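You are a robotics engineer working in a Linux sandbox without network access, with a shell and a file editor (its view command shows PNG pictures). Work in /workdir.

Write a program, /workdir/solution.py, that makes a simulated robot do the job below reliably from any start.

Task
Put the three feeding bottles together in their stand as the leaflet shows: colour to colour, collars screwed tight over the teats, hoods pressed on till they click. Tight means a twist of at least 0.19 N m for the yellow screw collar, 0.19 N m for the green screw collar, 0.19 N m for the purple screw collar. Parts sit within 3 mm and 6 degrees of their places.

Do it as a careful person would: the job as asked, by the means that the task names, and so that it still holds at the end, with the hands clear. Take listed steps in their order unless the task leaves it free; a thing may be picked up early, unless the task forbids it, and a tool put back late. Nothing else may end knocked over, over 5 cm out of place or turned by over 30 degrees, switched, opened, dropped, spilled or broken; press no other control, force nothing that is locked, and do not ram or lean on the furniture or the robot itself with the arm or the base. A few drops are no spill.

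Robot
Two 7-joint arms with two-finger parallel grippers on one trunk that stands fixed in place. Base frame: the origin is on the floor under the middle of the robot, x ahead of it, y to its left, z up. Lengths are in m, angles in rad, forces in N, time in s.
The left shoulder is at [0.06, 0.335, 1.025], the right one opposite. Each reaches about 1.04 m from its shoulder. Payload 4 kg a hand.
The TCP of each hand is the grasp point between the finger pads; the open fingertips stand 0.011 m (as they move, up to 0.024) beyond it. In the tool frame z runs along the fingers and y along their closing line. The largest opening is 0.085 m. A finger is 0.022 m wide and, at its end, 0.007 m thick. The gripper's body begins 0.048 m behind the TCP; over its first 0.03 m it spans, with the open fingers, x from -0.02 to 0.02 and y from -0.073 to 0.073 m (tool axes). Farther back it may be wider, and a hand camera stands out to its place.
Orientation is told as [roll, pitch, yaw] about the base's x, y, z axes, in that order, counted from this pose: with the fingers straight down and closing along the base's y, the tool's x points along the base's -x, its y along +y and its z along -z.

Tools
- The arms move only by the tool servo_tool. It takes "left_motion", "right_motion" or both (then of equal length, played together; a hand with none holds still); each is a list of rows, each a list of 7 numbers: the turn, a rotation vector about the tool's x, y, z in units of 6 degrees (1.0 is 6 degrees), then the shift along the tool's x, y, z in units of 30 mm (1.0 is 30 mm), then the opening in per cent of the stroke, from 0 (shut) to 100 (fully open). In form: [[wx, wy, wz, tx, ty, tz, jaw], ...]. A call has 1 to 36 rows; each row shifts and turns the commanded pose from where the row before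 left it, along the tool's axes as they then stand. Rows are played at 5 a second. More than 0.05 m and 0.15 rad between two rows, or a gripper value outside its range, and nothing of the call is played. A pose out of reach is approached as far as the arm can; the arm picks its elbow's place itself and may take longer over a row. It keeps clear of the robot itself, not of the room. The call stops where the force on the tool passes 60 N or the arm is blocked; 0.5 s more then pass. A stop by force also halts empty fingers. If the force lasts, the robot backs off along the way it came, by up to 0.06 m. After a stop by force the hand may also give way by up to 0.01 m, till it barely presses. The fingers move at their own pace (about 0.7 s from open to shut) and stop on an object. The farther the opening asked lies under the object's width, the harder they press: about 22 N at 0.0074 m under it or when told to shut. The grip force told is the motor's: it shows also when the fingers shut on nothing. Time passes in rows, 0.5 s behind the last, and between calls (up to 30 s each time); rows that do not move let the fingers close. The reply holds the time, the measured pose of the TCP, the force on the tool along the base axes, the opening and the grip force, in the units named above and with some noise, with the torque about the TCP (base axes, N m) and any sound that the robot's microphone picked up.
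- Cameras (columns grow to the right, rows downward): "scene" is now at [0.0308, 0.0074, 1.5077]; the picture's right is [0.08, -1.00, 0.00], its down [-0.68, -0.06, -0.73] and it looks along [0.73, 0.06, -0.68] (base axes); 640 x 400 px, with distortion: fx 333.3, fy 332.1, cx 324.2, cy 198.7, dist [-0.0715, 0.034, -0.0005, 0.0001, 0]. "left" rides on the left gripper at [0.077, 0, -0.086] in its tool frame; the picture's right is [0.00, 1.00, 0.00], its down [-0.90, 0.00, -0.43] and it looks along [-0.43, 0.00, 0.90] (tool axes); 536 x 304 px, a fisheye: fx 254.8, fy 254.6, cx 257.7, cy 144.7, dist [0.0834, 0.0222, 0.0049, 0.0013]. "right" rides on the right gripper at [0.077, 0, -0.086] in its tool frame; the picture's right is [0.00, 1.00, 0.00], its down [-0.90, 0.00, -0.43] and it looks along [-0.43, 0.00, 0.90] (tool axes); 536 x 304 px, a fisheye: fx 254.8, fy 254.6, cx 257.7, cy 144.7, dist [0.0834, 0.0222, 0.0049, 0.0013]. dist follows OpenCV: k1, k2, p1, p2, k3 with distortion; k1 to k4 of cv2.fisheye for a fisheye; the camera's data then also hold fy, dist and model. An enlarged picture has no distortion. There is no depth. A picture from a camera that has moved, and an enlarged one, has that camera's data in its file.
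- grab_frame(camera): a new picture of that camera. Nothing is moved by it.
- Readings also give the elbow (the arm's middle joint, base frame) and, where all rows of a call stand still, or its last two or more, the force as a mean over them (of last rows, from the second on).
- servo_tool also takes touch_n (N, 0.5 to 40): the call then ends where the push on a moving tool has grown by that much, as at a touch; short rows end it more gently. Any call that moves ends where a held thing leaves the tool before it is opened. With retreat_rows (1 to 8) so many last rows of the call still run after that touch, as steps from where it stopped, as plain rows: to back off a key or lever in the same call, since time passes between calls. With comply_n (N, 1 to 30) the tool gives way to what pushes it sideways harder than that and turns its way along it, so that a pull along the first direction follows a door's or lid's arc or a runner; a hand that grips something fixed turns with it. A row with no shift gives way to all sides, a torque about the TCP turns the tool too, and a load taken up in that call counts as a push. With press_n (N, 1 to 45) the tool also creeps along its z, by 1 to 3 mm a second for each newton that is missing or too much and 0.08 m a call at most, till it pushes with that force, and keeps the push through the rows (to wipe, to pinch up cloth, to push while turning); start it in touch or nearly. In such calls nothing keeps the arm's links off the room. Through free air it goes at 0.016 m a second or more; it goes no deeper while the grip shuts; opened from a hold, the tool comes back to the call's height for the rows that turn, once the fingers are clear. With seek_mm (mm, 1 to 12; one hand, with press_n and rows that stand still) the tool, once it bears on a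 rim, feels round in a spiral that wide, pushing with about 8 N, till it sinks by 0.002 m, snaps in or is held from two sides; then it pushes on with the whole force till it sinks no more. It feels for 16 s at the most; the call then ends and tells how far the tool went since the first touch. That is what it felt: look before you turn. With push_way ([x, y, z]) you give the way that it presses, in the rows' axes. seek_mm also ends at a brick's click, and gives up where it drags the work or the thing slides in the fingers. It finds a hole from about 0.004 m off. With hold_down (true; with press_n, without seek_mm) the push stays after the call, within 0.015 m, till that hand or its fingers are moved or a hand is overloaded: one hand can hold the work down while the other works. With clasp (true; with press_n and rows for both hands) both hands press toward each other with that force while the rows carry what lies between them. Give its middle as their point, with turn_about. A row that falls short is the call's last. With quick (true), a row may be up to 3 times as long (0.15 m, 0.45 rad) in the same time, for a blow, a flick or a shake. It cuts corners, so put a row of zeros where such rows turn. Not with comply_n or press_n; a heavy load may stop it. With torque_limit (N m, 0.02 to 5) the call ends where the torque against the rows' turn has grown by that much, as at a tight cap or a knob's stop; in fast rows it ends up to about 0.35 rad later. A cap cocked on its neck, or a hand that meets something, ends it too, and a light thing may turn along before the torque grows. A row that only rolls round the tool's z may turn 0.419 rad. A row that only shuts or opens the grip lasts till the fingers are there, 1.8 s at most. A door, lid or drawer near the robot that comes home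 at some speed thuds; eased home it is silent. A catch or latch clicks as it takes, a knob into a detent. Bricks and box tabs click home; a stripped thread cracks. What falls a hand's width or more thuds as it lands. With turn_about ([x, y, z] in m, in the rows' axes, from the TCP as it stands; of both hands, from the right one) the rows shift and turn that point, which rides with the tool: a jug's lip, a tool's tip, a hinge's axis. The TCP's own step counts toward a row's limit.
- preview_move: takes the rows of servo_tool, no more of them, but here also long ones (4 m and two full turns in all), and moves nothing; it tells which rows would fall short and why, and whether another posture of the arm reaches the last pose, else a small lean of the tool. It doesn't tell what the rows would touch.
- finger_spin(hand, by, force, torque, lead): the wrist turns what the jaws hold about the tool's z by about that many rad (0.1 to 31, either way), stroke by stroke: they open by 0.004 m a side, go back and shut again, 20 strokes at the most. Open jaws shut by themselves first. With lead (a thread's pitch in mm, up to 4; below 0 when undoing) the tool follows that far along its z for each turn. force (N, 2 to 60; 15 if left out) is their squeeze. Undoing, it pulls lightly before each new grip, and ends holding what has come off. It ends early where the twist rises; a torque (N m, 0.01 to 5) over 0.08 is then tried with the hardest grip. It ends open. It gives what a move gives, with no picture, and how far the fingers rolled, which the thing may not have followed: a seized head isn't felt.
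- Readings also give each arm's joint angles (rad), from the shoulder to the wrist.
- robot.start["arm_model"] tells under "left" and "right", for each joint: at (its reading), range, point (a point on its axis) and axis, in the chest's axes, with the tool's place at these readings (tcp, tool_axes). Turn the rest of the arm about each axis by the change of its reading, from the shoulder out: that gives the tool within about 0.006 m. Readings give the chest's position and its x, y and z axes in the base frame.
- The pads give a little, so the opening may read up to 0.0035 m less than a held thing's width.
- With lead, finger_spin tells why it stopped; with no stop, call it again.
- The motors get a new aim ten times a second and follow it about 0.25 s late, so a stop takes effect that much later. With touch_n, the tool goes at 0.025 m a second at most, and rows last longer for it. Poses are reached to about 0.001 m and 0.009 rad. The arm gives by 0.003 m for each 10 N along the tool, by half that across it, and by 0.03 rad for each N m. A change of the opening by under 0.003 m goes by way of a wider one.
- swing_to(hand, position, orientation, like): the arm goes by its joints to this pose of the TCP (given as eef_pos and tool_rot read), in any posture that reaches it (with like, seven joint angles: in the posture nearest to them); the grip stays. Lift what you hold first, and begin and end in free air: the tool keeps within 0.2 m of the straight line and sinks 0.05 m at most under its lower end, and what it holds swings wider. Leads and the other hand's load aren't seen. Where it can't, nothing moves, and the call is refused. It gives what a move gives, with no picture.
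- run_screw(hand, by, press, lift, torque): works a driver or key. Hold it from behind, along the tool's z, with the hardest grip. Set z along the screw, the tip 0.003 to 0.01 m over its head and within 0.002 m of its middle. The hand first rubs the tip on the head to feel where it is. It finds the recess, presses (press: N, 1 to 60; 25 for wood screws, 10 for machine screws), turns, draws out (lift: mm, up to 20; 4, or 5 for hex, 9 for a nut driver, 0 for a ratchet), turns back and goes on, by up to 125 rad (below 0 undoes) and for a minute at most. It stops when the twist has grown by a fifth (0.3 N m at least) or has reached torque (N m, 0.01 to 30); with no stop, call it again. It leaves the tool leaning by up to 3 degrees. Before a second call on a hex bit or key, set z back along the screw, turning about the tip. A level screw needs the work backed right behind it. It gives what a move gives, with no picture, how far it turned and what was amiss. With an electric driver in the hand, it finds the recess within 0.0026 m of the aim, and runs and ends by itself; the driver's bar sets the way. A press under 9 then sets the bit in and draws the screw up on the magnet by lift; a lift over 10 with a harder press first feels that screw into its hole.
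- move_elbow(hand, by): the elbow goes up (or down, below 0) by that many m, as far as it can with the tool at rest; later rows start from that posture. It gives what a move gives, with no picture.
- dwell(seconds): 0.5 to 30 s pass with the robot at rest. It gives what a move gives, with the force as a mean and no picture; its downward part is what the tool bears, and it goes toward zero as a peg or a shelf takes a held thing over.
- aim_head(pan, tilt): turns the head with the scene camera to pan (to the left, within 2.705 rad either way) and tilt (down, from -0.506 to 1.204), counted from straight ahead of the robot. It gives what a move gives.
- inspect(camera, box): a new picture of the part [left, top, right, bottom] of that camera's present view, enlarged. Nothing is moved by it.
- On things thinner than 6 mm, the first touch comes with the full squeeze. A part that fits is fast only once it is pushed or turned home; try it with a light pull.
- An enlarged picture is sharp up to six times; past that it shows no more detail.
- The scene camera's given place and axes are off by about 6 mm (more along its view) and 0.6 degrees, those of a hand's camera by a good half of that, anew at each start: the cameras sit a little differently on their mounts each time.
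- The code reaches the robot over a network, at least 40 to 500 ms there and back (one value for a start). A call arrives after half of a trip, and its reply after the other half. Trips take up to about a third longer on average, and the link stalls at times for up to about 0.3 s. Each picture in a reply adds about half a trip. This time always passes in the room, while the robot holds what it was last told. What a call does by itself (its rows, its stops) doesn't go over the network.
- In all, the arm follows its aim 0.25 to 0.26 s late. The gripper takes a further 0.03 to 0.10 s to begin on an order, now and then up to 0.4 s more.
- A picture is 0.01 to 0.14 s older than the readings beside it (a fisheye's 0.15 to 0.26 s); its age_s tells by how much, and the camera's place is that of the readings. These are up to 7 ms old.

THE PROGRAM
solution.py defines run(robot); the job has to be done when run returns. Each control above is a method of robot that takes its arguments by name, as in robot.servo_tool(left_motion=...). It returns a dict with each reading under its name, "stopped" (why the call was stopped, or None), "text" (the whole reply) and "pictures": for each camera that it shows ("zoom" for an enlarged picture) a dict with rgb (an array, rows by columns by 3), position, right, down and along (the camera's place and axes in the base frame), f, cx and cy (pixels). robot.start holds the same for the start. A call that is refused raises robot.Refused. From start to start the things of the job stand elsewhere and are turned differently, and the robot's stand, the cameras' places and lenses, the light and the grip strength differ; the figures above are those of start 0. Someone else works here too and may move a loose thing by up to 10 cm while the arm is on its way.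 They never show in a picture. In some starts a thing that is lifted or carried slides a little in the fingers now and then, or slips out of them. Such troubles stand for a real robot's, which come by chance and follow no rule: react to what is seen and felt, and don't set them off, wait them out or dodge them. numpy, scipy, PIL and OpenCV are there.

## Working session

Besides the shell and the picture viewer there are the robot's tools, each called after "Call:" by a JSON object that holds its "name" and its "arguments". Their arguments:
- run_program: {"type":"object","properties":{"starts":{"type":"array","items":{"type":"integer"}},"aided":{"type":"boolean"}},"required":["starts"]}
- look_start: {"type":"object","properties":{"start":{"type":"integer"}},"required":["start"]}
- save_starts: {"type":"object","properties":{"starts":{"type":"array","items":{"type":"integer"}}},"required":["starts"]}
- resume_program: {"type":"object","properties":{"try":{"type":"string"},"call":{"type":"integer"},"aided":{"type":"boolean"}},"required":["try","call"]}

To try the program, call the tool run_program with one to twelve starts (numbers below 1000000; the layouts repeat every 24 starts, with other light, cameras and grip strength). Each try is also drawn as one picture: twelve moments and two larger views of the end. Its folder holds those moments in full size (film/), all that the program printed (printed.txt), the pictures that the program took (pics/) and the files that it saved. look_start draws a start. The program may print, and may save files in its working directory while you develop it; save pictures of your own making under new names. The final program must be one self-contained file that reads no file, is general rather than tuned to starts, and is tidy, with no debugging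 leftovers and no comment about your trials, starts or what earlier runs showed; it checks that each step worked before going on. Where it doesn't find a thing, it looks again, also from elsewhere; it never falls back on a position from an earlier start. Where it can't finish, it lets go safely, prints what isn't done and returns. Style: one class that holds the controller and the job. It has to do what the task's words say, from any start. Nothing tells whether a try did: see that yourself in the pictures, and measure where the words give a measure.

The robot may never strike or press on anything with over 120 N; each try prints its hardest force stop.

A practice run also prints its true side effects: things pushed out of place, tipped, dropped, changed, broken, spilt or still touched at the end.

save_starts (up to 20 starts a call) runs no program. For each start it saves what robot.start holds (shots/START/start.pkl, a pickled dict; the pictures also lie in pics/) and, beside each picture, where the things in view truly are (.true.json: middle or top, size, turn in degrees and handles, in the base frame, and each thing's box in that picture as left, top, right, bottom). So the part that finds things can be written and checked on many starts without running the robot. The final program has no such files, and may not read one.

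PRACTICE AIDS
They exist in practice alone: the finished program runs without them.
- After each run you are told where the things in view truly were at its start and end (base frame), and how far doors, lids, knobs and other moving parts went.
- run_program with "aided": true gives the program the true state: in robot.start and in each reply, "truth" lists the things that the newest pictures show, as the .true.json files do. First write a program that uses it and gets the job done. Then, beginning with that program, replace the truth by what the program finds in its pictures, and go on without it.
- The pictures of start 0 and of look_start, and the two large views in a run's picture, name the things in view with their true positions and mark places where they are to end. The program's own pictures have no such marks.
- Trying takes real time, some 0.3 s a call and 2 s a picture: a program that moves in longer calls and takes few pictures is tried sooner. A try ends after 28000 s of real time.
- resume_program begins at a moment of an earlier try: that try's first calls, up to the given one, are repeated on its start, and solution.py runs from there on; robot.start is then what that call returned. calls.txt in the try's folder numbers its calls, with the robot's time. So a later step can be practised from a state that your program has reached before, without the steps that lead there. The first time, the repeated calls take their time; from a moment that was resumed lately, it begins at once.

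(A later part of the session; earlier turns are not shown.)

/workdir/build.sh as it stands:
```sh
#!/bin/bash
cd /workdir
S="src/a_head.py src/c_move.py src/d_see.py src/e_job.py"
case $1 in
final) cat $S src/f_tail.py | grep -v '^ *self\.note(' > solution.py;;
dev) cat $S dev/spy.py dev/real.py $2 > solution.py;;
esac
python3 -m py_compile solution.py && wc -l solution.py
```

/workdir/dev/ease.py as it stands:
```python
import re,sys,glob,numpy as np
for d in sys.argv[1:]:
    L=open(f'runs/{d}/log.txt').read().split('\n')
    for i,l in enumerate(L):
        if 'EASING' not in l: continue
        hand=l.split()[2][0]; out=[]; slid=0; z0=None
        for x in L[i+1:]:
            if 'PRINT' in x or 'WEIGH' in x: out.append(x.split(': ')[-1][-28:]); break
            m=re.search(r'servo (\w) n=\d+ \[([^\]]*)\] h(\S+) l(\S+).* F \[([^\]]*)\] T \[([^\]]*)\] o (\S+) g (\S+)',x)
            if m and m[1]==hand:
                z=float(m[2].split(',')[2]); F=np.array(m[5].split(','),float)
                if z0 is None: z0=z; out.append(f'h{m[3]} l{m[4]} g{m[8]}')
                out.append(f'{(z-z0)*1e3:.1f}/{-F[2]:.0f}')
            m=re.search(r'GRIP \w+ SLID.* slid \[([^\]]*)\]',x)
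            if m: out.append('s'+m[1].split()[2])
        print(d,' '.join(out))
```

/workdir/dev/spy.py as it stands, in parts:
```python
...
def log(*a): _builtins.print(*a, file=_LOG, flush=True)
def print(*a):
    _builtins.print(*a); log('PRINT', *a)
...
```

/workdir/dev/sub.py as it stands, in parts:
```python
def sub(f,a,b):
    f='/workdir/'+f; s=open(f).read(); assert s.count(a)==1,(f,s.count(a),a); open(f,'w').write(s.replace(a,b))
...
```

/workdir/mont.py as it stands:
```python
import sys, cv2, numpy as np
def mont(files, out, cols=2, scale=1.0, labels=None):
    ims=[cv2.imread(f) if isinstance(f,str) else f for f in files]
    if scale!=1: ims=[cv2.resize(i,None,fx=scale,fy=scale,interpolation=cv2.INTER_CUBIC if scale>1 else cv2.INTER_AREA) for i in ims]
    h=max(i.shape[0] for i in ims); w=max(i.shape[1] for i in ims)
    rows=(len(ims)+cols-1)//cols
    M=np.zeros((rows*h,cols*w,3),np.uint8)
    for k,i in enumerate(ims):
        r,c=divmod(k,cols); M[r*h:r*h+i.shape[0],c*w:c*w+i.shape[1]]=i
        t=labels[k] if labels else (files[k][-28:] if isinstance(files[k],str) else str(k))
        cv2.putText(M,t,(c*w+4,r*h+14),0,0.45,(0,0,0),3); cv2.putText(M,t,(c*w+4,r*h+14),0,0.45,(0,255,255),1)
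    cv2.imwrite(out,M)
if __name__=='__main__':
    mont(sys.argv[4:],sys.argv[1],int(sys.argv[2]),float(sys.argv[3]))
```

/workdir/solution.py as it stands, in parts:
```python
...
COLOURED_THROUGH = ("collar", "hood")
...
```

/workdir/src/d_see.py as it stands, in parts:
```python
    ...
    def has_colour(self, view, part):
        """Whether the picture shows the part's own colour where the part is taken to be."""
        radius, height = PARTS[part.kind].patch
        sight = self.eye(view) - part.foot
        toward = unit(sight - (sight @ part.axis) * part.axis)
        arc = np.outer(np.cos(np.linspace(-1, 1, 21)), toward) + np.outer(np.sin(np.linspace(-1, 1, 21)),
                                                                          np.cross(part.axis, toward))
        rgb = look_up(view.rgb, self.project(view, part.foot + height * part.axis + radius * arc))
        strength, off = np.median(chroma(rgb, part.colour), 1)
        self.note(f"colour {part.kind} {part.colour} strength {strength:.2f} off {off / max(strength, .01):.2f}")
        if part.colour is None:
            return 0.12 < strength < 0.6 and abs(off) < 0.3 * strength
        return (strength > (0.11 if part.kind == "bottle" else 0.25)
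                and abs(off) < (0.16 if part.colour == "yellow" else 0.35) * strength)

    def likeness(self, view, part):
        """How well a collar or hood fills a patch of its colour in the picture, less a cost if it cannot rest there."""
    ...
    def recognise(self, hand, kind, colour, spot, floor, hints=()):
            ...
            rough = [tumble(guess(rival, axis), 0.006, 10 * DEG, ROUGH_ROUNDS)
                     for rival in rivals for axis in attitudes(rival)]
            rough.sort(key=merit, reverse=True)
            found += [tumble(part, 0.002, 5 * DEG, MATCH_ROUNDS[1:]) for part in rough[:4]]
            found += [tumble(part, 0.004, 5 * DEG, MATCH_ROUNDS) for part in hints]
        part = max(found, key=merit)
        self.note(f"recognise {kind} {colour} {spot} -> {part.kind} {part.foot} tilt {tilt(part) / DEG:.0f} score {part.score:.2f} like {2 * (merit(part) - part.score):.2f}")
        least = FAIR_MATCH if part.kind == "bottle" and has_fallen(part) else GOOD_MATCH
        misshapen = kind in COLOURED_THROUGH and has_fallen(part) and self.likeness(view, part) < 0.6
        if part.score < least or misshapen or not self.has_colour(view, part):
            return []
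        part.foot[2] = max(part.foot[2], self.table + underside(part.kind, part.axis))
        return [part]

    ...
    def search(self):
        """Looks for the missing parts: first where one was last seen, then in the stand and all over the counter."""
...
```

```bash
cd /workdir; for s in 84 85 87 88; do echo == $s; f=$(find runs/040_start$s -name log.txt); awk '/PICK/{p=1} p' $f | grep -E 'recognise|FOUND|PICK|RIGHT|PRINT|LOCATE|plan ' | cut -c1-230; done
```

```text
== 84
NOTE PICK yellow hood right cost 2.4 pick [ 0.7801 -0.242   0.9278 -0.0472  0.5236] put [ 0.7801 -0.242   0.9278 -0.0472  0.5236]
NOTE LOCATE yellow hood moved [-0.0  0.7  0.9] tilt 0.0 level True score 0.39 | ERR [-0.5  1.5  1. ] tilt 0
NOTE recognise hood yellow [ 0.825 -0.321  0.926] -> hood [ 0.8121 -0.3266  0.9401] tilt 127 score 0.69 like 0.96
NOTE recognise hood yellow [ 0.825 -0.156  0.926] -> hood [ 0.8068 -0.1639  0.9574] tilt 147 score 0.47 like 0.90
NOTE recognise hood yellow [ 0.774 -0.426  0.926] -> hood [ 0.7571 -0.4108  0.9671] tilt 137 score 0.33 like 0.44
NOTE recognise hood yellow [ 0.774 -0.51   0.926] -> hood [ 0.7642 -0.4787  0.962 ] tilt 147 score 0.41 like 0.85
NOTE recognise hood yellow [ 0.8274 -0.3152  0.9257] -> hood [ 0.8128 -0.3258  0.938 ] tilt 127 score 0.77 like 0.94
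NOTE FOUND yellow hood score 0.77 | ERR [ 0.6  1.  -0.7] tilt 128
NOTE plan right left 103 pick cost 7 total 127
NOTE LOCATE yellow hood moved [-0.53   -0.1 -0.9] tilt 127.2 level False score 0.70 | ERR [ 0.1  0.9 -1.6] tilt 128
NOTE plan right left 103 pick cost 7 total 127
NOTE PICK yellow hood right cost 126.9 pick [ 0.8151 -0.3239  0.9433  0.6309  0.4189] put [ 0.7796 -0.235   0.9354 -0.9188  0.8378]
NOTE LOCATE yellow hood moved [-0.9   0.1  0.9] tilt 125.5 level False score 0.47 | ERR [-0.6  1.4 -0.2] tilt 128
PRINT Trouble: the yellow hood slipped out of the fingers.
PRINT Traceback (most recent call last):
PRINT clock 188.5 troubles 2
== 85
NOTE PICK yellow collar right cost 3.2 pick [ 0.7784 -0.1861  0.9249  0.029   0.5236] put [ 0.7784 -0.1861  0.9249  0.029   0.5236]
NOTE LOCATE yellow collar moved [ 0.0 -1.1 -0.1 ] tilt 0.0 level True score 0.65 | ERR [ 1.1 -1.1  0.4] tilt 0
NOTE recognise collar yellow [ 0.792  -0.189   0.9211] -> collar [ 0.7964 -0.1889  0.899 ] tilt 0 score 0.58 like 0.87
NOTE recognise collar yellow [ 0.828  -0.102   0.9211] -> hood [ 0.809  -0.1127  0.9549] tilt 152 score 0.48 like 0.85
NOTE recognise collar yellow [ 0.777  -0.378   0.9211] -> hood [ 0.7596 -0.3638  0.9634] tilt 152 score 0.42 like 0.79
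NOTE recognise collar yellow [ 0.78   -0.459   0.9211] -> hood [ 0.7604 -0.431   0.9555] tilt 127 score 0.31 like 0.81
NOTE recognise collar yellow [ 0.7963 -0.1889  0.9192] -> collar [ 0.7966 -0.1901  0.8988] tilt 0 score 0.62 like 0.85
NOTE FOUND yellow collar score 0.62 | ERR [ 2.6 -1.   0.7] tilt 0
PRINT STORY yellow collar [[]]
NOTE LOCATE yellow hood moved [-0.2 -0.2  0.9] tilt 0.0 level True score 0.54 | ERR [ 1.4 -0.5  0.1] tilt 0
NOTE PICK yellow hood right cost 0.5 pick [ 0.6549 -0.0596  0.9315  0.4336  0.3142] put [ 0.6549 -0.0596  0.9315  0.4336  0.3142]
NOTE LOCATE yellow hood moved [-0.9 -0.0 -0.0] tilt 0.0 level True score 0.53 | ERR [ 0.5 -0.5  0.1] tilt 0
NOTE recognise hood yellow [ 0.738  -0.048   0.9261] -> hood [ 0.7261 -0.0494  0.9485] tilt 179 score 0.76 like 0.93
NOTE recognise hood yellow [ 0.816  -0.096   0.9261] -> hood [ 0.8173 -0.0936  0.928 ] tilt 44 score 0.32 like 0.96
NOTE recognise hood yellow [ 0.7258 -0.0493  0.9245] -> hood [ 0.7251 -0.0475  0.948 ] tilt 179 score 0.74 like 0.91
NOTE FOUND yellow hood score 0.74 | ERR [ 1.   2.3 -2. ] tilt 180
NOTE plan left left -179 pick cost 1 total 94
NOTE plan right left -179 pick cost 0 total 96
NOTE LOCATE yellow hood moved [-0.6 -2.5   0.9] tilt 179.3 level False score 0.79 | ERR [ 0.2  0.2 -1. ] tilt 180
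NOTE plan left left -179 pick cost 1 total 94
NOTE PICK yellow hood left cost 93.9 pick [ 0.7206 -0.0454  0.9483 -0.8742  0.5585] put [ 0.6527 -0.0582  0.9414  0.1177  0.5585]
NOTE LOCATE yellow hood moved [-1.3  0.4 -0.0] tilt 179.8 level False score 0.88 | ERR [-0.8  0.4 -1.1] tilt 180
NOTE RIGHTING yellow hood tilt 180 lean 32 > 32 cost 94 askew -0
NOTE recognise hood yellow [ 0.669  -0.063   0.9261] -> hood [ 0.6601 -0.0584  0.9481] tilt 179 score 0.81 like 0.91
NOTE recognise hood yellow [ 0.81   -0.093   0.9261] -> hood [ 0.8046 -0.0919  0.9434] tilt 136 score 0.30 like 0.92
NOTE recognise hood yellow [ 0.6599 -0.0582  0.9241] -> hood [ 0.659  -0.0586  0.9488] tilt 179 score 0.76 like 0.94
NOTE FOUND yellow hood score 0.76 | ERR [ 0.1 -0.3 -1.2] tilt 180
PRINT STORY yellow hood [['hood 179'], ['hood 179']]
PRINT clock 341.1 troubles 1
== 87
NOTE PICK yellow collar right cost 0.1 pick [ 0.5645 -0.2878  0.9257  0.6169  0.    ] put [ 0.5645 -0.2878  0.9257  0.6169  0.    ]
NOTE LOCATE yellow collar moved [-0.6 -0.6  0.0] tilt 0.0 level True score 0.59 | ERR [-0.2 -0.5  0.2] tilt 0
NOTE recognise collar yellow [ 0.636  -0.234   0.9207] -> collar [ 0.6254 -0.2416  0.9342] tilt 120 score 0.58 like 1.00
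NOTE recognise collar yellow [ 0.762  -0.153   0.9207] -> hood [ 0.754  -0.1571  0.9456] tilt 138 score 0.34 like 0.94
NOTE recognise collar yellow [ 0.6339 -0.2275  0.9247] -> collar [ 0.6256 -0.2405  0.9343] tilt 120 score 0.54 like 0.99
NOTE FOUND yellow collar score 0.54 | ERR [ 2.3  1.3 -0.9] tilt 120
NOTE LOCATE green hood moved [1.3 2.5 1.0] tilt 0.0 level True score 0.47 | ERR [ 0.4  0.3 -0.3] tilt 0
NOTE PICK green hood right cost 5.0 pick [ 0.6535 -0.2009  0.9297  0.922   0.1047] put [ 0.5626 -0.2893  0.9297  0.6157  0.1047]
NOTE LOCATE green hood moved [-0.1 -0.7  0.39  ] tilt 0.0 level True score 0.44 | ERR [ 0.2 -0.5  0.1] tilt 0
PRINT STORY yellow collar [['collar 120'], ['collar 120']]
NOTE LOCATE yellow hood moved [-0.9  0.3  1.9 ] tilt 0.0 level True score 0.42 | ERR [ 0.7  0.  -0.3] tilt 0
NOTE PICK yellow hood right cost 0.3 pick [ 0.6403 -0.1031  0.9306  0.731   0.2094] put [ 0.6403 -0.1031  0.9306  0.731   0.2094]
NOTE LOCATE yellow hood moved [-0.5 -0.1   0.2] tilt 0.0 level True score 0.52 | ERR [ 0.2 -0.1 -0. ] tilt 0
NOTE recognise hood yellow [ 0.597  -0.162   0.9257] -> hood [ 0.5942 -0.1597  0.9472] tilt 179 score 0.80 like 0.92
NOTE recognise hood yellow [ 0.771  -0.144   0.9257] -> hood [ 0.7644 -0.1383  0.9365] tilt 44 score 0.39 like 0.96
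NOTE recognise hood yellow [ 0.5938 -0.1599  0.9232] -> hood [ 0.5942 -0.1582  0.9482] tilt 178 score 0.80 like 0.93
NOTE FOUND yellow hood score 0.80 | ERR [ 1.8  1.2 -1.8] tilt 179
NOTE plan left left -96 pick cost 58 total 140
NOTE plan right left 48 pick cost 41 total 51
NOTE LOCATE yellow collar moved [10.9 14.9 -3.5] tilt 121.0 level False score 0.09 | ERR [-2.8  0.2 11.3] tilt 180
PRINT Trouble: the yellow collar is no longer where it was.
PRINT Traceback (most recent call last):
PRINT clock 344.9 troubles 3
== 88
NOTE PICK purple collar right cost 2.5 pick [ 0.7293 -0.2057  0.9241 -0.1601  0.5236] put [ 0.7293 -0.2057  0.9241 -0.1601  0.5236]
NOTE LOCATE purple collar moved [-0.1  -0.1  0.4] tilt 0.0 level True score 0.64 | ERR [-0.2  0.5  0.2] tilt 0
NOTE recognise collar purple [ 0.822  -0.225   0.9203] -> collar [ 0.8273 -0.2253  0.9187] tilt 180 score 0.48 like 0.99
NOTE recognise collar purple [ 0.8272 -0.2253  0.9013] -> collar [ 0.8273 -0.2265  0.9188] tilt 180 score 0.49 like 0.99
NOTE FOUND purple collar score 0.49 | ERR [ 0.3 -0.5 -0.2] tilt 180
NOTE plan left left -164 pick cost 4 total 139
NOTE plan right left -164 pick cost 1 total 100
NOTE LOCATE purple collar moved [-0.5  0.4 -0.1] tilt 179.9 level False score 0.45 | ERR [-0.3 -0.1 -0.4] tilt 180
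NOTE plan right left -164 pick cost 1 total 100
NOTE PICK purple collar right cost 100.1 pick [ 0.8211 -0.2249  0.9259 -0.208   0.5585] put [ 0.7309 -0.2089  0.9378  0.8868  0.2793]
NOTE LOCATE purple collar moved [-0.4  0.0  -0.4 ] tilt 179.1 level False score 0.47 | ERR [-0.6 -0.2 -0.8] tilt 180
PRINT Trouble: a finger came down on something beside the purple collar.
PRINT Traceback (most recent call last):
PRINT clock 165.7 troubles 2
```

```bash
cd /workdir; python3 dev/ease.py 040_start122 | fold -w 200;  python3 dev/ease.py 040_start74 | fold -w 200; for s in 84 85 87; do f=$(find runs/040_start$s -name log.txt); awk '/PICK/{p=1} p' $f | grep -E 'recognise|colour ' | cut -c1-130 | sed 's/\[[^]]*\]//g'; done; tail -30 runs/040_start122/log.txt | cut -c1-260
```

```text
040_start122 h-46.0 l18.2 g21.9 0.0/4 0.2/11 0.4/12 0.6/13 0.8/13 1.1/13 1.3/13 1.5/13 1.7/12 1.8/11 2.1/15 3.2/18 3.0/16 2.8/15 3.0/12 3.2/15 3.4/13 3.5/13 3.7/14 3.9/12 4.1/13 4.3/13 4.5/13 4.6/13 4
.8/13 5.0/14 5.1/13 5.3/14 5.5/12 5.9/13 14.2/0 s4.1 18.7/-1 s3.1 21.5/2 s1.9 29.5/-2  slipped out of the fingers.
040_start74 h-46.2 l18.1 g43.7 0.0/5 0.2/10 0.5/16 0.9/19 1.5/18 1.9/21 2.2/23 s0.1 2.5/19 2.9/21 3.3/20 3.7/21 4.1/20 4.4/21 4.8/20 5.0/19 5.4/19 15.5/11 s3.5 26.4/-0 s0.3 30.5/-0 34.6/-1 38.9/-0 42.
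4/0 OTE WEIGH collar 5 mean 0.08
NOTE recognise hood yellow  -> hood  tilt 127 score 0.69 like 0.96
NOTE colour hood yellow strength 0.92 off -0.09
NOTE recognise hood yellow  -> hood  tilt 147 score 0.47 like 0.90
NOTE colour hood yellow strength 1.15 off -0.24
NOTE recognise hood yellow  -> hood  tilt 137 score 0.33 like 0.44
NOTE recognise hood yellow  -> hood  tilt 147 score 0.41 like 0.85
NOTE colour hood yellow strength 1.31 off -0.19
NOTE recognise hood yellow  -> hood  tilt 127 score 0.77 like 0.94
NOTE colour hood yellow strength 1.37 off 0.02
NOTE recognise collar yellow  -> collar  tilt 0 score 0.58 like 0.87
NOTE colour collar yellow strength 1.31 off 0.02
NOTE recognise collar yellow  -> hood  tilt 152 score 0.48 like 0.85
NOTE colour hood yellow strength 0.66 off -0.46
NOTE recognise collar yellow  -> hood  tilt 152 score 0.42 like 0.79
NOTE colour hood yellow strength 1.38 off -0.18
NOTE recognise collar yellow  -> hood  tilt 127 score 0.31 like 0.81
NOTE colour hood yellow strength 1.44 off -0.19
NOTE recognise collar yellow  -> collar  tilt 0 score 0.62 like 0.85
NOTE colour collar yellow strength 1.33 off 0.02
NOTE recognise hood yellow  -> hood  tilt 179 score 0.76 like 0.93
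NOTE colour hood yellow strength 0.90 off -0.03
NOTE recognise hood yellow  -> hood  tilt 44 score 0.32 like 0.96
NOTE colour hood yellow strength 1.25 off -0.21
NOTE recognise hood yellow  -> hood  tilt 179 score 0.74 like 0.91
NOTE colour hood yellow strength 1.00 off -0.02
NOTE recognise hood yellow  -> hood  tilt 179 score 0.81 like 0.91
NOTE colour hood yellow strength 1.00 off 0.03
NOTE recognise hood yellow  -> hood  tilt 136 score 0.30 like 0.92
NOTE recognise hood yellow  -> hood  tilt 179 score 0.76 like 0.94
NOTE colour hood yellow strength 0.98 off -0.02
NOTE recognise collar yellow  -> collar  tilt 120 score 0.58 like 1.00
NOTE colour collar yellow strength 1.08 off -0.00
NOTE recognise collar yellow  -> hood  tilt 138 score 0.34 like 0.94
NOTE colour hood yellow strength 0.91 off -0.30
NOTE recognise collar yellow  -> collar  tilt 120 score 0.54 like 0.99
NOTE colour collar yellow strength 1.09 off 0.01
NOTE recognise hood yellow  -> hood  tilt 179 score 0.80 like 0.92
NOTE colour hood yellow strength 1.31 off 0.02
NOTE recognise hood yellow  -> hood  tilt 44 score 0.39 like 0.96
NOTE colour hood yellow strength 1.38 off -0.19
NOTE recognise hood yellow  -> hood  tilt 178 score 0.80 like 0.93
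NOTE colour hood yellow strength 1.29 off 0.01
#163 [298.8|1113] servo l n=11 [0.4813, -0.108, 0.9345] h-46.0 l18.1 r-0.4 F [2.5, 1.2, -13.2] T [0.06, -0.1, -0.06] o 0.056 g 21.4 q [0.64, 0.61, -0.28, 1.46, 0.25, 0.79, -0.19]   
#164 inspect {'camera': 'left', 'box': [176, 119, 342, 284]}
NOTE GRIP collar still [-0.2  -0.3  0.8 ] 0.43 slid [ 0.1  -0.3  0.7] turned [0.1 1.0 0.0] 0.50 | ERR [-1.3 -0.3  0.3] tilt 1
#165 [302.2|1134] servo l n=11 [0.4803, -0.1074, 0.9428] h-45.8 l18.5 r-0.6 F [-2.7, 4.4, -0.1] T [0.15, -0.15, 0.13] o 0.0563 g 21.8 q [0.64, 0.6, -0.28, 1.46, 0.25, 0.8, -0.19]   
#166 inspect {'camera': 'left', 'box': [176, 119, 342, 284]}
NOTE GRIP collar SLID still [-0.8  0.7  4.74  ] 0.19 slid [0.8 0.7 4.1] turned [-4.8 12.2 -1.6] 0.53 | ERR [-1.2 -0.5 -0.3] tilt 13
#167 [306.5|1154] servo l n=15 [0.4803, -0.1078, 0.9473] h-45.9 l18.3 r-0.4 F [-2.2, 5.5, 0.9] T [0.22, -0.06, 0.04] o 0.0536 g 21.1 q [0.64, 0.59, -0.28, 1.44, 0.24, 0.82, -0.19]   
#168 inspect {'camera': 'left', 'box': [178, 119, 339, 280]}
NOTE GRIP collar SLID still [-0.5 -1.2  2.8] 0.28 slid [-0.7 -0.8  3.1] turned [-2.7  1.1 -0.4] 0.55 | ERR [-0.3  0.  -0.2] tilt 15
#169 [310.7|1176] servo l n=15 [0.4798, -0.1075, 0.9501] h-45.7 l18.2 r-0.4 F [-2.9, 4.9, -1.8] T [0.16, -0.05, 0.07] o 0.0536 g 21.4 q [0.64, 0.59, -0.28, 1.44, 0.24, 0.83, -0.19]   
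#170 inspect {'camera': 'left', 'box': [177, 119, 334, 275]}
NOTE GRIP collar SLID still [-0.4  0.5  2.5] 0.29 slid [0.4  0.6 1.9] turned [-0.3  2.8 -0.4] 0.55 | ERR [-0.9 -0.4 -0.2] tilt 18
#171 [313.8|1192] servo l n=15 [0.4818, -0.1104, 0.9581] h-46.1 l19.1 r-0.4 F [-0.9, 0.5, 2.1] T [-0.01, 0.03, 0.06] o 0.0055 g 20.2 q [0.64, 0.58, -0.28, 1.43, 0.24, 0.82, -0.18]  stopped in row 10 (left hand): the held thing left the tool; the commanded pose
#172 [315.1|1196] servo r n=4 [0.5066, -0.199, 0.9476] h68.0 l35.9 r-0.1 F [-0.3, 0.9, -0.2] T [0.04, 0.02, -0.07] o 0.0 g 11.2 q [-0.5, 0.44, -0.54, 1.95, -0.61, 0.68, 1.67]   
#173 [317.5|1201] servo r n=9 [0.5067, -0.1974, 1.1201] h68.0 l35.8 r0.0 F [0.4, -0.1, 0.8] T [0.02, -0.02, -0.01] o 0.0 g 11.5 q [-0.5, 0.21, -0.51, 1.6, -0.52, 1.16, 1.37]   
#174 [322.6|1211] servo r n=19 [0.3403, -0.6306, 1.2158] h-30.0 l0.1 r-0.2 F [-0.4, -0.5, 0.4] T [-0.01, 0.02, 0.03] o 0.0 g 12.0 q [-0.81, 0.27, 0.03, 1.0, -0.01, 1.88, 0.31]   
PRINT Trouble: the green collar slipped out of the fingers.
PRINT Traceback (most recent call last):
  File "solution.py", line 1863, in run
    try: MAIN(job)
         ~~~~^^^^^
  File "solution.py", line 1883, in MAIN
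    job.attempt(lambda: job.work_loose(g)); job.attempt(job.retire); return
    ~~~~~~~~~~~^^^^^^^^^^^^^^^^^^^^^^^^^^^
  File "solution.py", line 1870, in _attempt
    if not ok: _pickle.dump({k: v for k, v in vars(self).items() if k not in ('robot', 'state')} | {'read': {k: v for k, v in self.state.items() if k != 'pictures'}}, open(f'state{self.robot.n}.pkl', 'wb'))
               ~~~~~~~~~~~~^^^^^^^^^^^^^^^^^^^^^^^^^^^^^^^^^^^^^^^^^^^^^^^^^^^^^^^^^^^^^^^^^^^^^^^^^^^^^^^^^^^^^^^^^^^^^^^^^^^^^^^^^^^^^^^^^^^^^^^^^^^^^^^^^^^^^^^^^^^^^^^^^^^^^^^^^^^^^^^^^^^^^^^^^^^^^^^^^^^
AttributeError: Can't get local object 'MAIN.<locals>.<lambda>'

PRINT clock 322.6 troubles 1
```

```bash
cd /workdir; ls runs/040_start122 runs/040_start122/film; cat dev/pics.py; python3 dev/pics.py 5 0.6 040_start122 162 164 166 168 170
```

```text
runs/040_start122:
calls.txt
film
film.png
log.txt
pics
printed.txt
solution.py
state174.pkl
truth.jsonl

runs/040_start122/film:
00_0s.png
01_19s.png
02_38s.png
03_57s.png
04_78s.png
05_94s.png
06_128s.png
07_164s.png
08_202s.png
09_244s.png
10_288s.png
11_323s.png
"""pics.py run n1 n2 ... : montage of the pictures taken at these logged call numbers (a-b for ranges)"""
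import sys,glob,re,os; sys.path.insert(0,'/workdir')
from mont import mont
def files(run):
    d=f'/workdir/runs/{run}'
    fs=[f for f in sorted(glob.glob(d+'/pics/*.png'),key=lambda f:int(os.path.basename(f).split('_')[0])) if not os.path.basename(f).startswith('000')]
    ns=[int(m) for m in re.findall(r'#(\d+) (?:grab_frame|inspect) \{',open(d+'/log.txt').read())]
    return dict(zip(ns,fs))
if __name__=='__main__':
    out=[];lab=[]
    for a in sys.argv[3:]:
        if 'start' in a: F=files(a); run=a; continue
        lo,hi=map(int,(a.split('-')*2)[:2])
        for n in F:
            if lo<=n<=hi: out.append(F[n]); lab.append(f'{run} #{n}')
    mont(out,'/workdir/view/b.png',int(sys.argv[1]),float(sys.argv[2]),lab)
```

View /workdir/view/b.png

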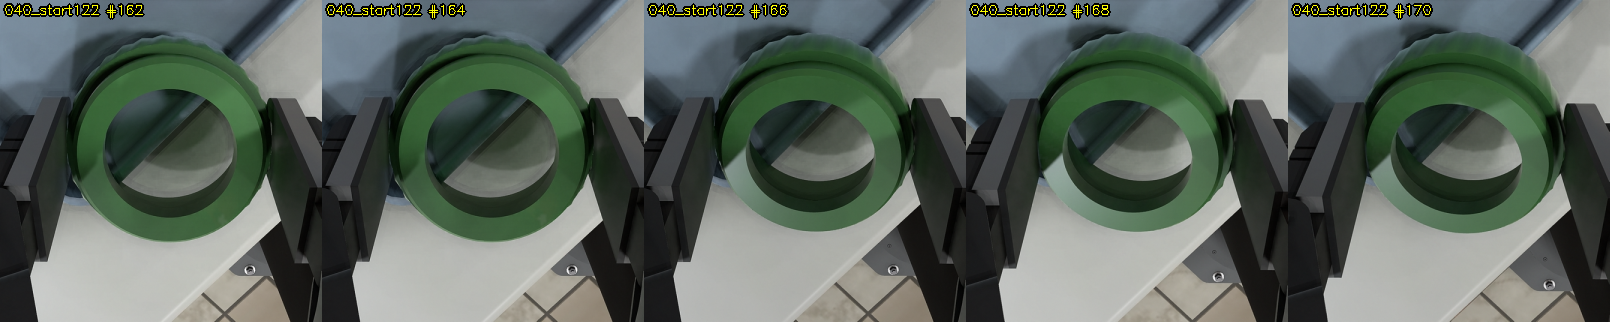

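View /workdir/runs/040_start122/film.png

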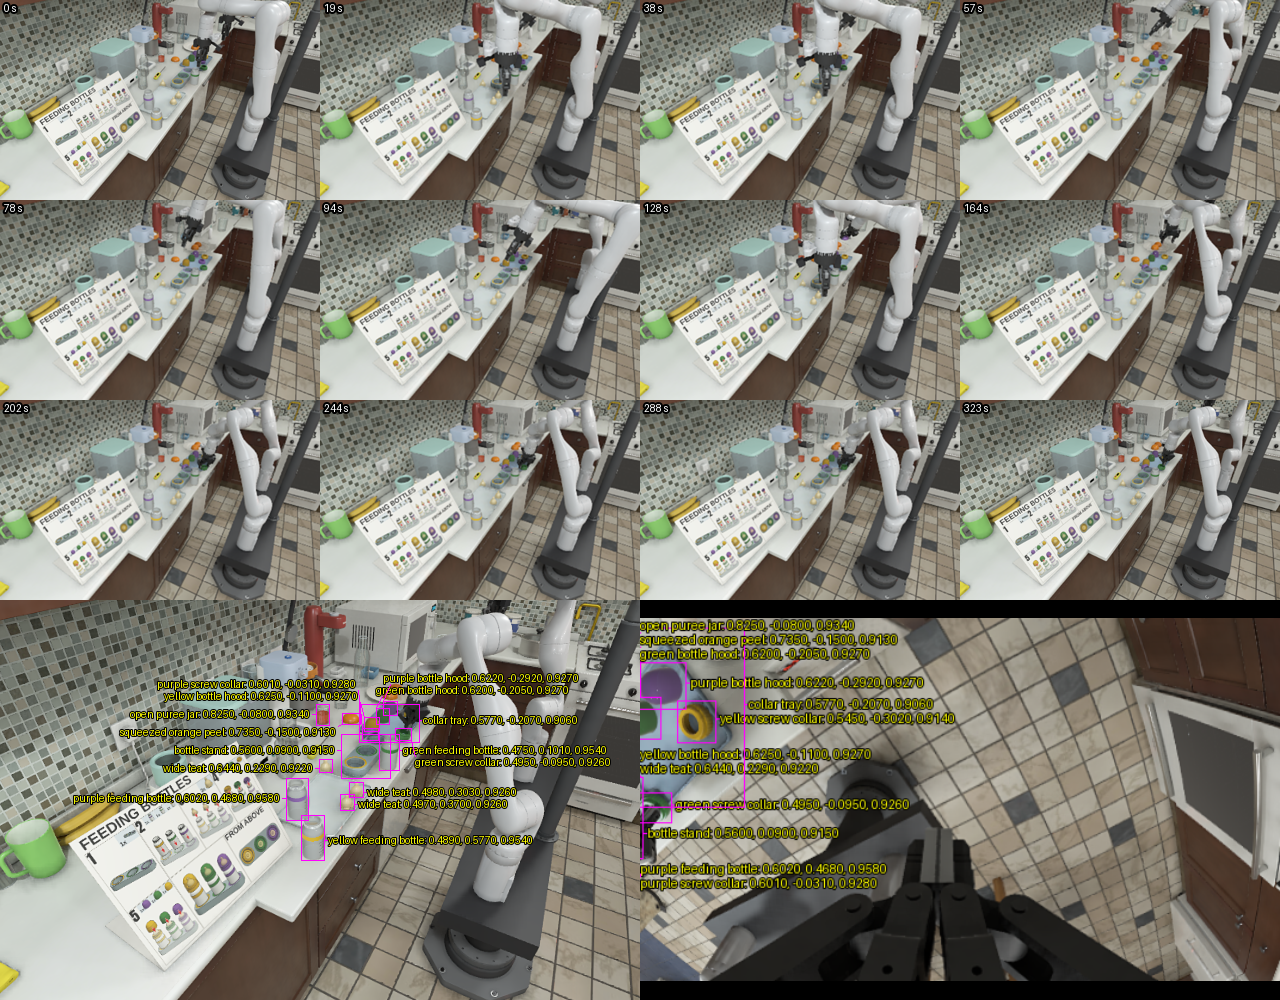

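```bash
cd /workdir; cat > dev/hue.py <<'EOF'
import re,glob,json,numpy as np,collections
T=[];F=[]
for f in sorted(glob.glob('runs/0[34]*/log.txt')):
    L=open(f).read().split('\n'); found=[]
    for l in L:
        m=re.search(r'(FOUND|LOCATE) yellow (collar|hood)',l)
    for i,l in enumerate(L[:-1]):
        m=re.search(r'recognise (collar|hood) yellow \[[^\]]*\] -> (\w+) \[([^\]]*)\] tilt (\d+) score (\S+)',l)
        c=re.search(r'colour (collar|hood) yellow strength (\S+) off (\S+)',L[i+1])
        if m and c:
            (T if float(m[5])>.52 else F).append((float(c[3]),float(c[2]),float(m[5]),int(m[4]),m[2],m[3],f[5:-8]))
print(len(T),len(F))
print('high score', sorted(collections.Counter(round(t[0],2) for t in T).items()))
print('low score', sorted(collections.Counter(round(t[0],2) for t in F if t[1]>.25).items()))
for t in sorted(T+F):
    if -.2<t[0]<-.06 and t[1]>.25: print(t)
EOF
python3 dev/hue.py
```

```text
172 115
high score [(-1.3, 1), (-0.75, 1), (-0.69, 1), (-0.35, 2), (-0.34, 2), (-0.3, 1), (-0.23, 1), (-0.18, 1), (-0.16, 2), (-0.12, 1), (-0.09, 1), (-0.05, 3), (-0.04, 3), (-0.03, 14), (-0.02, 33), (-0.01, 7), (-0.0, 7), (0.01, 9), (0.02, 24), (0.03, 25), (0.04, 4), (3.1, 1), (6.2, 1), (8.62, 1), (8.72, 1), (8.73, 1), (8.86, 1), (9.41, 1), (9.61, 2), (9.78, 1), (9.85, 1), (10.04, 1), (10.14, 1), (10.36, 1), (10.57, 1), (10.71, 1), (10.86, 1), (11.27, 1), (11.39, 1), (11.84, 1), (12.78, 1), (13.12, 1), (13.15, 1), (13.17, 1), (15.25, 1), (15.97, 1), (17.11, 1), (17.17, 1), (17.52, 1)]
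low score [(-0.49, 1), (-0.48, 1), (-0.47, 1), (-0.46, 2), (-0.39, 1), (-0.37, 1), (-0.34, 1), (-0.31, 1), (-0.3, 2), (-0.28, 2), (-0.26, 1), (-0.24, 3), (-0.23, 2), (-0.21, 1), (-0.2, 4), (-0.19, 7), (-0.18, 3), (-0.17, 4), (-0.16, 3), (-0.15, 2), (-0.1, 1), (-0.09, 1), (-0.05, 5), (-0.04, 13), (-0.03, 10), (-0.02, 2), (0.0, 1), (0.03, 1), (0.04, 1), (0.12, 1), (0.14, 10), (0.15, 9), (0.16, 1), (0.18, 1)]
(-0.19, 1.19, 0.36, 144, 'hood', ' 0.6763 -0.3977  0.9606', '036_start2')
(-0.19, 1.31, 0.41, 147, 'hood', ' 0.7642 -0.4787  0.962 ', '040_start84')
(-0.19, 1.32, 0.43, 154, 'hood', ' 0.7512 -0.4868  0.9789', '039_start84')
(-0.19, 1.34, 0.43, 153, 'hood', ' 0.7521 -0.4878  0.9756', '039_start84')
(-0.19, 1.35, 0.48, 39, 'hood', ' 0.7116 -0.1394  0.9425', '039_start122')
(-0.19, 1.38, 0.39, 44, 'hood', ' 0.7644 -0.1383  0.9365', '040_start87')
(-0.19, 1.44, 0.31, 127, 'hood', ' 0.7604 -0.431   0.9555', '040_start85')
(-0.18, 1.2, 0.37, 140, 'hood', ' 0.6738 -0.4266  0.923 ', '036_start26')
(-0.18, 1.38, 0.42, 152, 'hood', ' 0.7596 -0.3638  0.9634', '040_start85')
(-0.18, 1.46, 0.41, 145, 'hood', ' 0.7566 -0.4757  0.9795', '039_start84')
(-0.18, 1.47, 0.62, 146, 'hood', ' 0.8302 -0.1289  0.9335', '039_start84')
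(-0.17, 1.34, 0.47, 143, 'hood', ' 0.6546 -0.4831  0.9743', '039_start98')
(-0.17, 1.47, 0.43, 146, 'hood', ' 0.7461 -0.4216  0.991 ', '039_start84')
(-0.17, 1.52, 0.4, 151, 'hood', ' 0.7511 -0.486   0.9784', '039_start84')
(-0.17, 1.54, 0.41, 152, 'hood', ' 0.7513 -0.4864  0.9787', '039_start84')
(-0.16, 1.37, 0.64, 167, 'hood', ' 0.6662 -0.433   0.9871', '039_start98')
(-0.16, 1.42, 0.47, 159, 'hood', ' 0.7477 -0.4225  0.9904', '039_start84')
(-0.16, 1.42, 0.47, 159, 'hood', ' 0.7481 -0.4222  0.9897', '039_start84')
(-0.16, 1.47, 0.64, 169, 'hood', ' 0.6765 -0.4234  0.9855', '039_start98')
(-0.16, 1.51, 0.43, 145, 'hood', ' 0.6983 -0.3099  0.9669', '036_start20')
(-0.15, 1.43, 0.44, 149, 'hood', ' 0.6465 -0.4181  0.987 ', '039_start98')
(-0.15, 1.52, 0.44, 150, 'hood', ' 0.7515 -0.4082  0.9939', '039_start84')
(-0.1, 0.29, 0.45, 167, 'hood', '0.6579 0.166  0.9851', '039_start84')
(-0.09, 0.92, 0.69, 127, 'hood', ' 0.8121 -0.3266  0.9401', '040_start84')
(-0.09, 1.24, 0.38, 144, 'hood', ' 0.7079 -0.4208  0.944 ', '036_start15')
```

```bash
cd /workdir; cat >> dev/hue.py <<'EOF'
print()
print(collections.Counter((t[6],t[4],round(t[0],2),' '.join(f'{float(v):.2f}' for v in t[5].split()[:2])) for t in T+F if .06<t[0]<.2 and t[1]>.25))
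B=[]
for f in sorted(glob.glob('runs/0[34]*/log.txt')):
    L=open(f).read().split('\n')
    for i,l in enumerate(L[:-1]):
        c=re.search(r'colour bottle yellow strength (\S+) off (\S+)',l)
        if c and float(c[1])>.11: B.append(round(float(c[2]),2))
print(sorted(collections.Counter(B).items()))
EOF
python3 dev/hue.py | tail -2
```

```text
Counter({('039_start84', 'hood', 0.14, '0.84 0.15'): 4, ('039_start84', 'hood', 0.15, '0.84 0.15'): 3, ('039_start84', 'collar', 0.15, '0.82 0.15'): 2, ('039_start84', 'hood', 0.15, '0.85 0.15'): 2, ('039_start84', 'hood', 0.14, '0.83 0.14'): 1, ('039_start84', 'hood', 0.14, '0.84 0.16'): 1, ('039_start84', 'hood', 0.12, '0.84 0.15'): 1, ('039_start84', 'collar', 0.15, '0.81 0.13'): 1, ('039_start84', 'collar', 0.18, '0.82 0.14'): 1, ('039_start84', 'collar', 0.14, '0.81 0.18'): 1, ('039_start84', 'hood', 0.14, '0.83 0.15'): 1, ('039_start84', 'collar', 0.15, '0.82 0.16'): 1, ('039_start84', 'hood', 0.14, '0.82 0.14'): 1, ('039_start84', 'collar', 0.16, '0.82 0.14'): 1, ('039_start84', 'collar', 0.14, '0.83 0.16'): 1})
[(-0.38, 1), (-0.36, 1), (-0.31, 1), (-0.26, 1), (-0.1, 2), (-0.09, 2), (-0.08, 2), (-0.07, 2), (-0.06, 17), (-0.05, 12), (-0.04, 12), (-0.03, 6), (-0.02, 3), (-0.01, 3)]
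```

```bash
cd /workdir; python3 - <<'EOF'
exec(open('/workdir/dev/sub.py').read())
sub('src/d_see.py','''        return (strength > (0.11 if part.kind == "bottle" else 0.25)
                and abs(off) < (0.16 if part.colour == "yellow" else 0.35) * strength)
''','''        least, leeway = (0.25, 0.12) if part.kind in COLOURED_THROUGH else (0.11, 0.16)
        return strength > least and abs(off) < (leeway if part.colour == "yellow" else 0.35) * strength
''')
sub('src/d_see.py','self.likeness(view, part) < 0.6','self.likeness(view, part) < 0.7')
EOF
cat dev/sub.py; grep -n 'leeway\|misshapen =' src/d_see.py; ./build.sh final; python3 dev/unused.py; awk 'length>120' solution.py | wc -l; grep -n 'self.note\|truth\|open(' solution.py; cp solution.py old/solution_041.py; cp -r src old/src_041
```

```text
def sub(f,a,b):
    f='/workdir/'+f; s=open(f).read(); assert s.count(a)==1,(f,s.count(a),a); open(f,'w').write(s.replace(a,b))
def between(f,a,b,new):
    f='/workdir/'+f; s=open(f).read(); i=s.index(a); k=s.index(b,i) if b else len(s); open(f,'w').write(s[:i]+new+s[k:])
105:        least, leeway = (0.25, 0.12) if part.kind in COLOURED_THROUGH else (0.11, 0.16)
106:        return strength > least and abs(off) < (leeway if part.colour == "yellow" else 0.35) * strength
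297:        misshapen = kind in COLOURED_THROUGH and has_fallen(part) and self.likeness(view, part) < 0.7
1790 solution.py
unused __init__
clearance {'self'}
gap_to_hand {'self'}
undefined attrs set() unread set()
0
```

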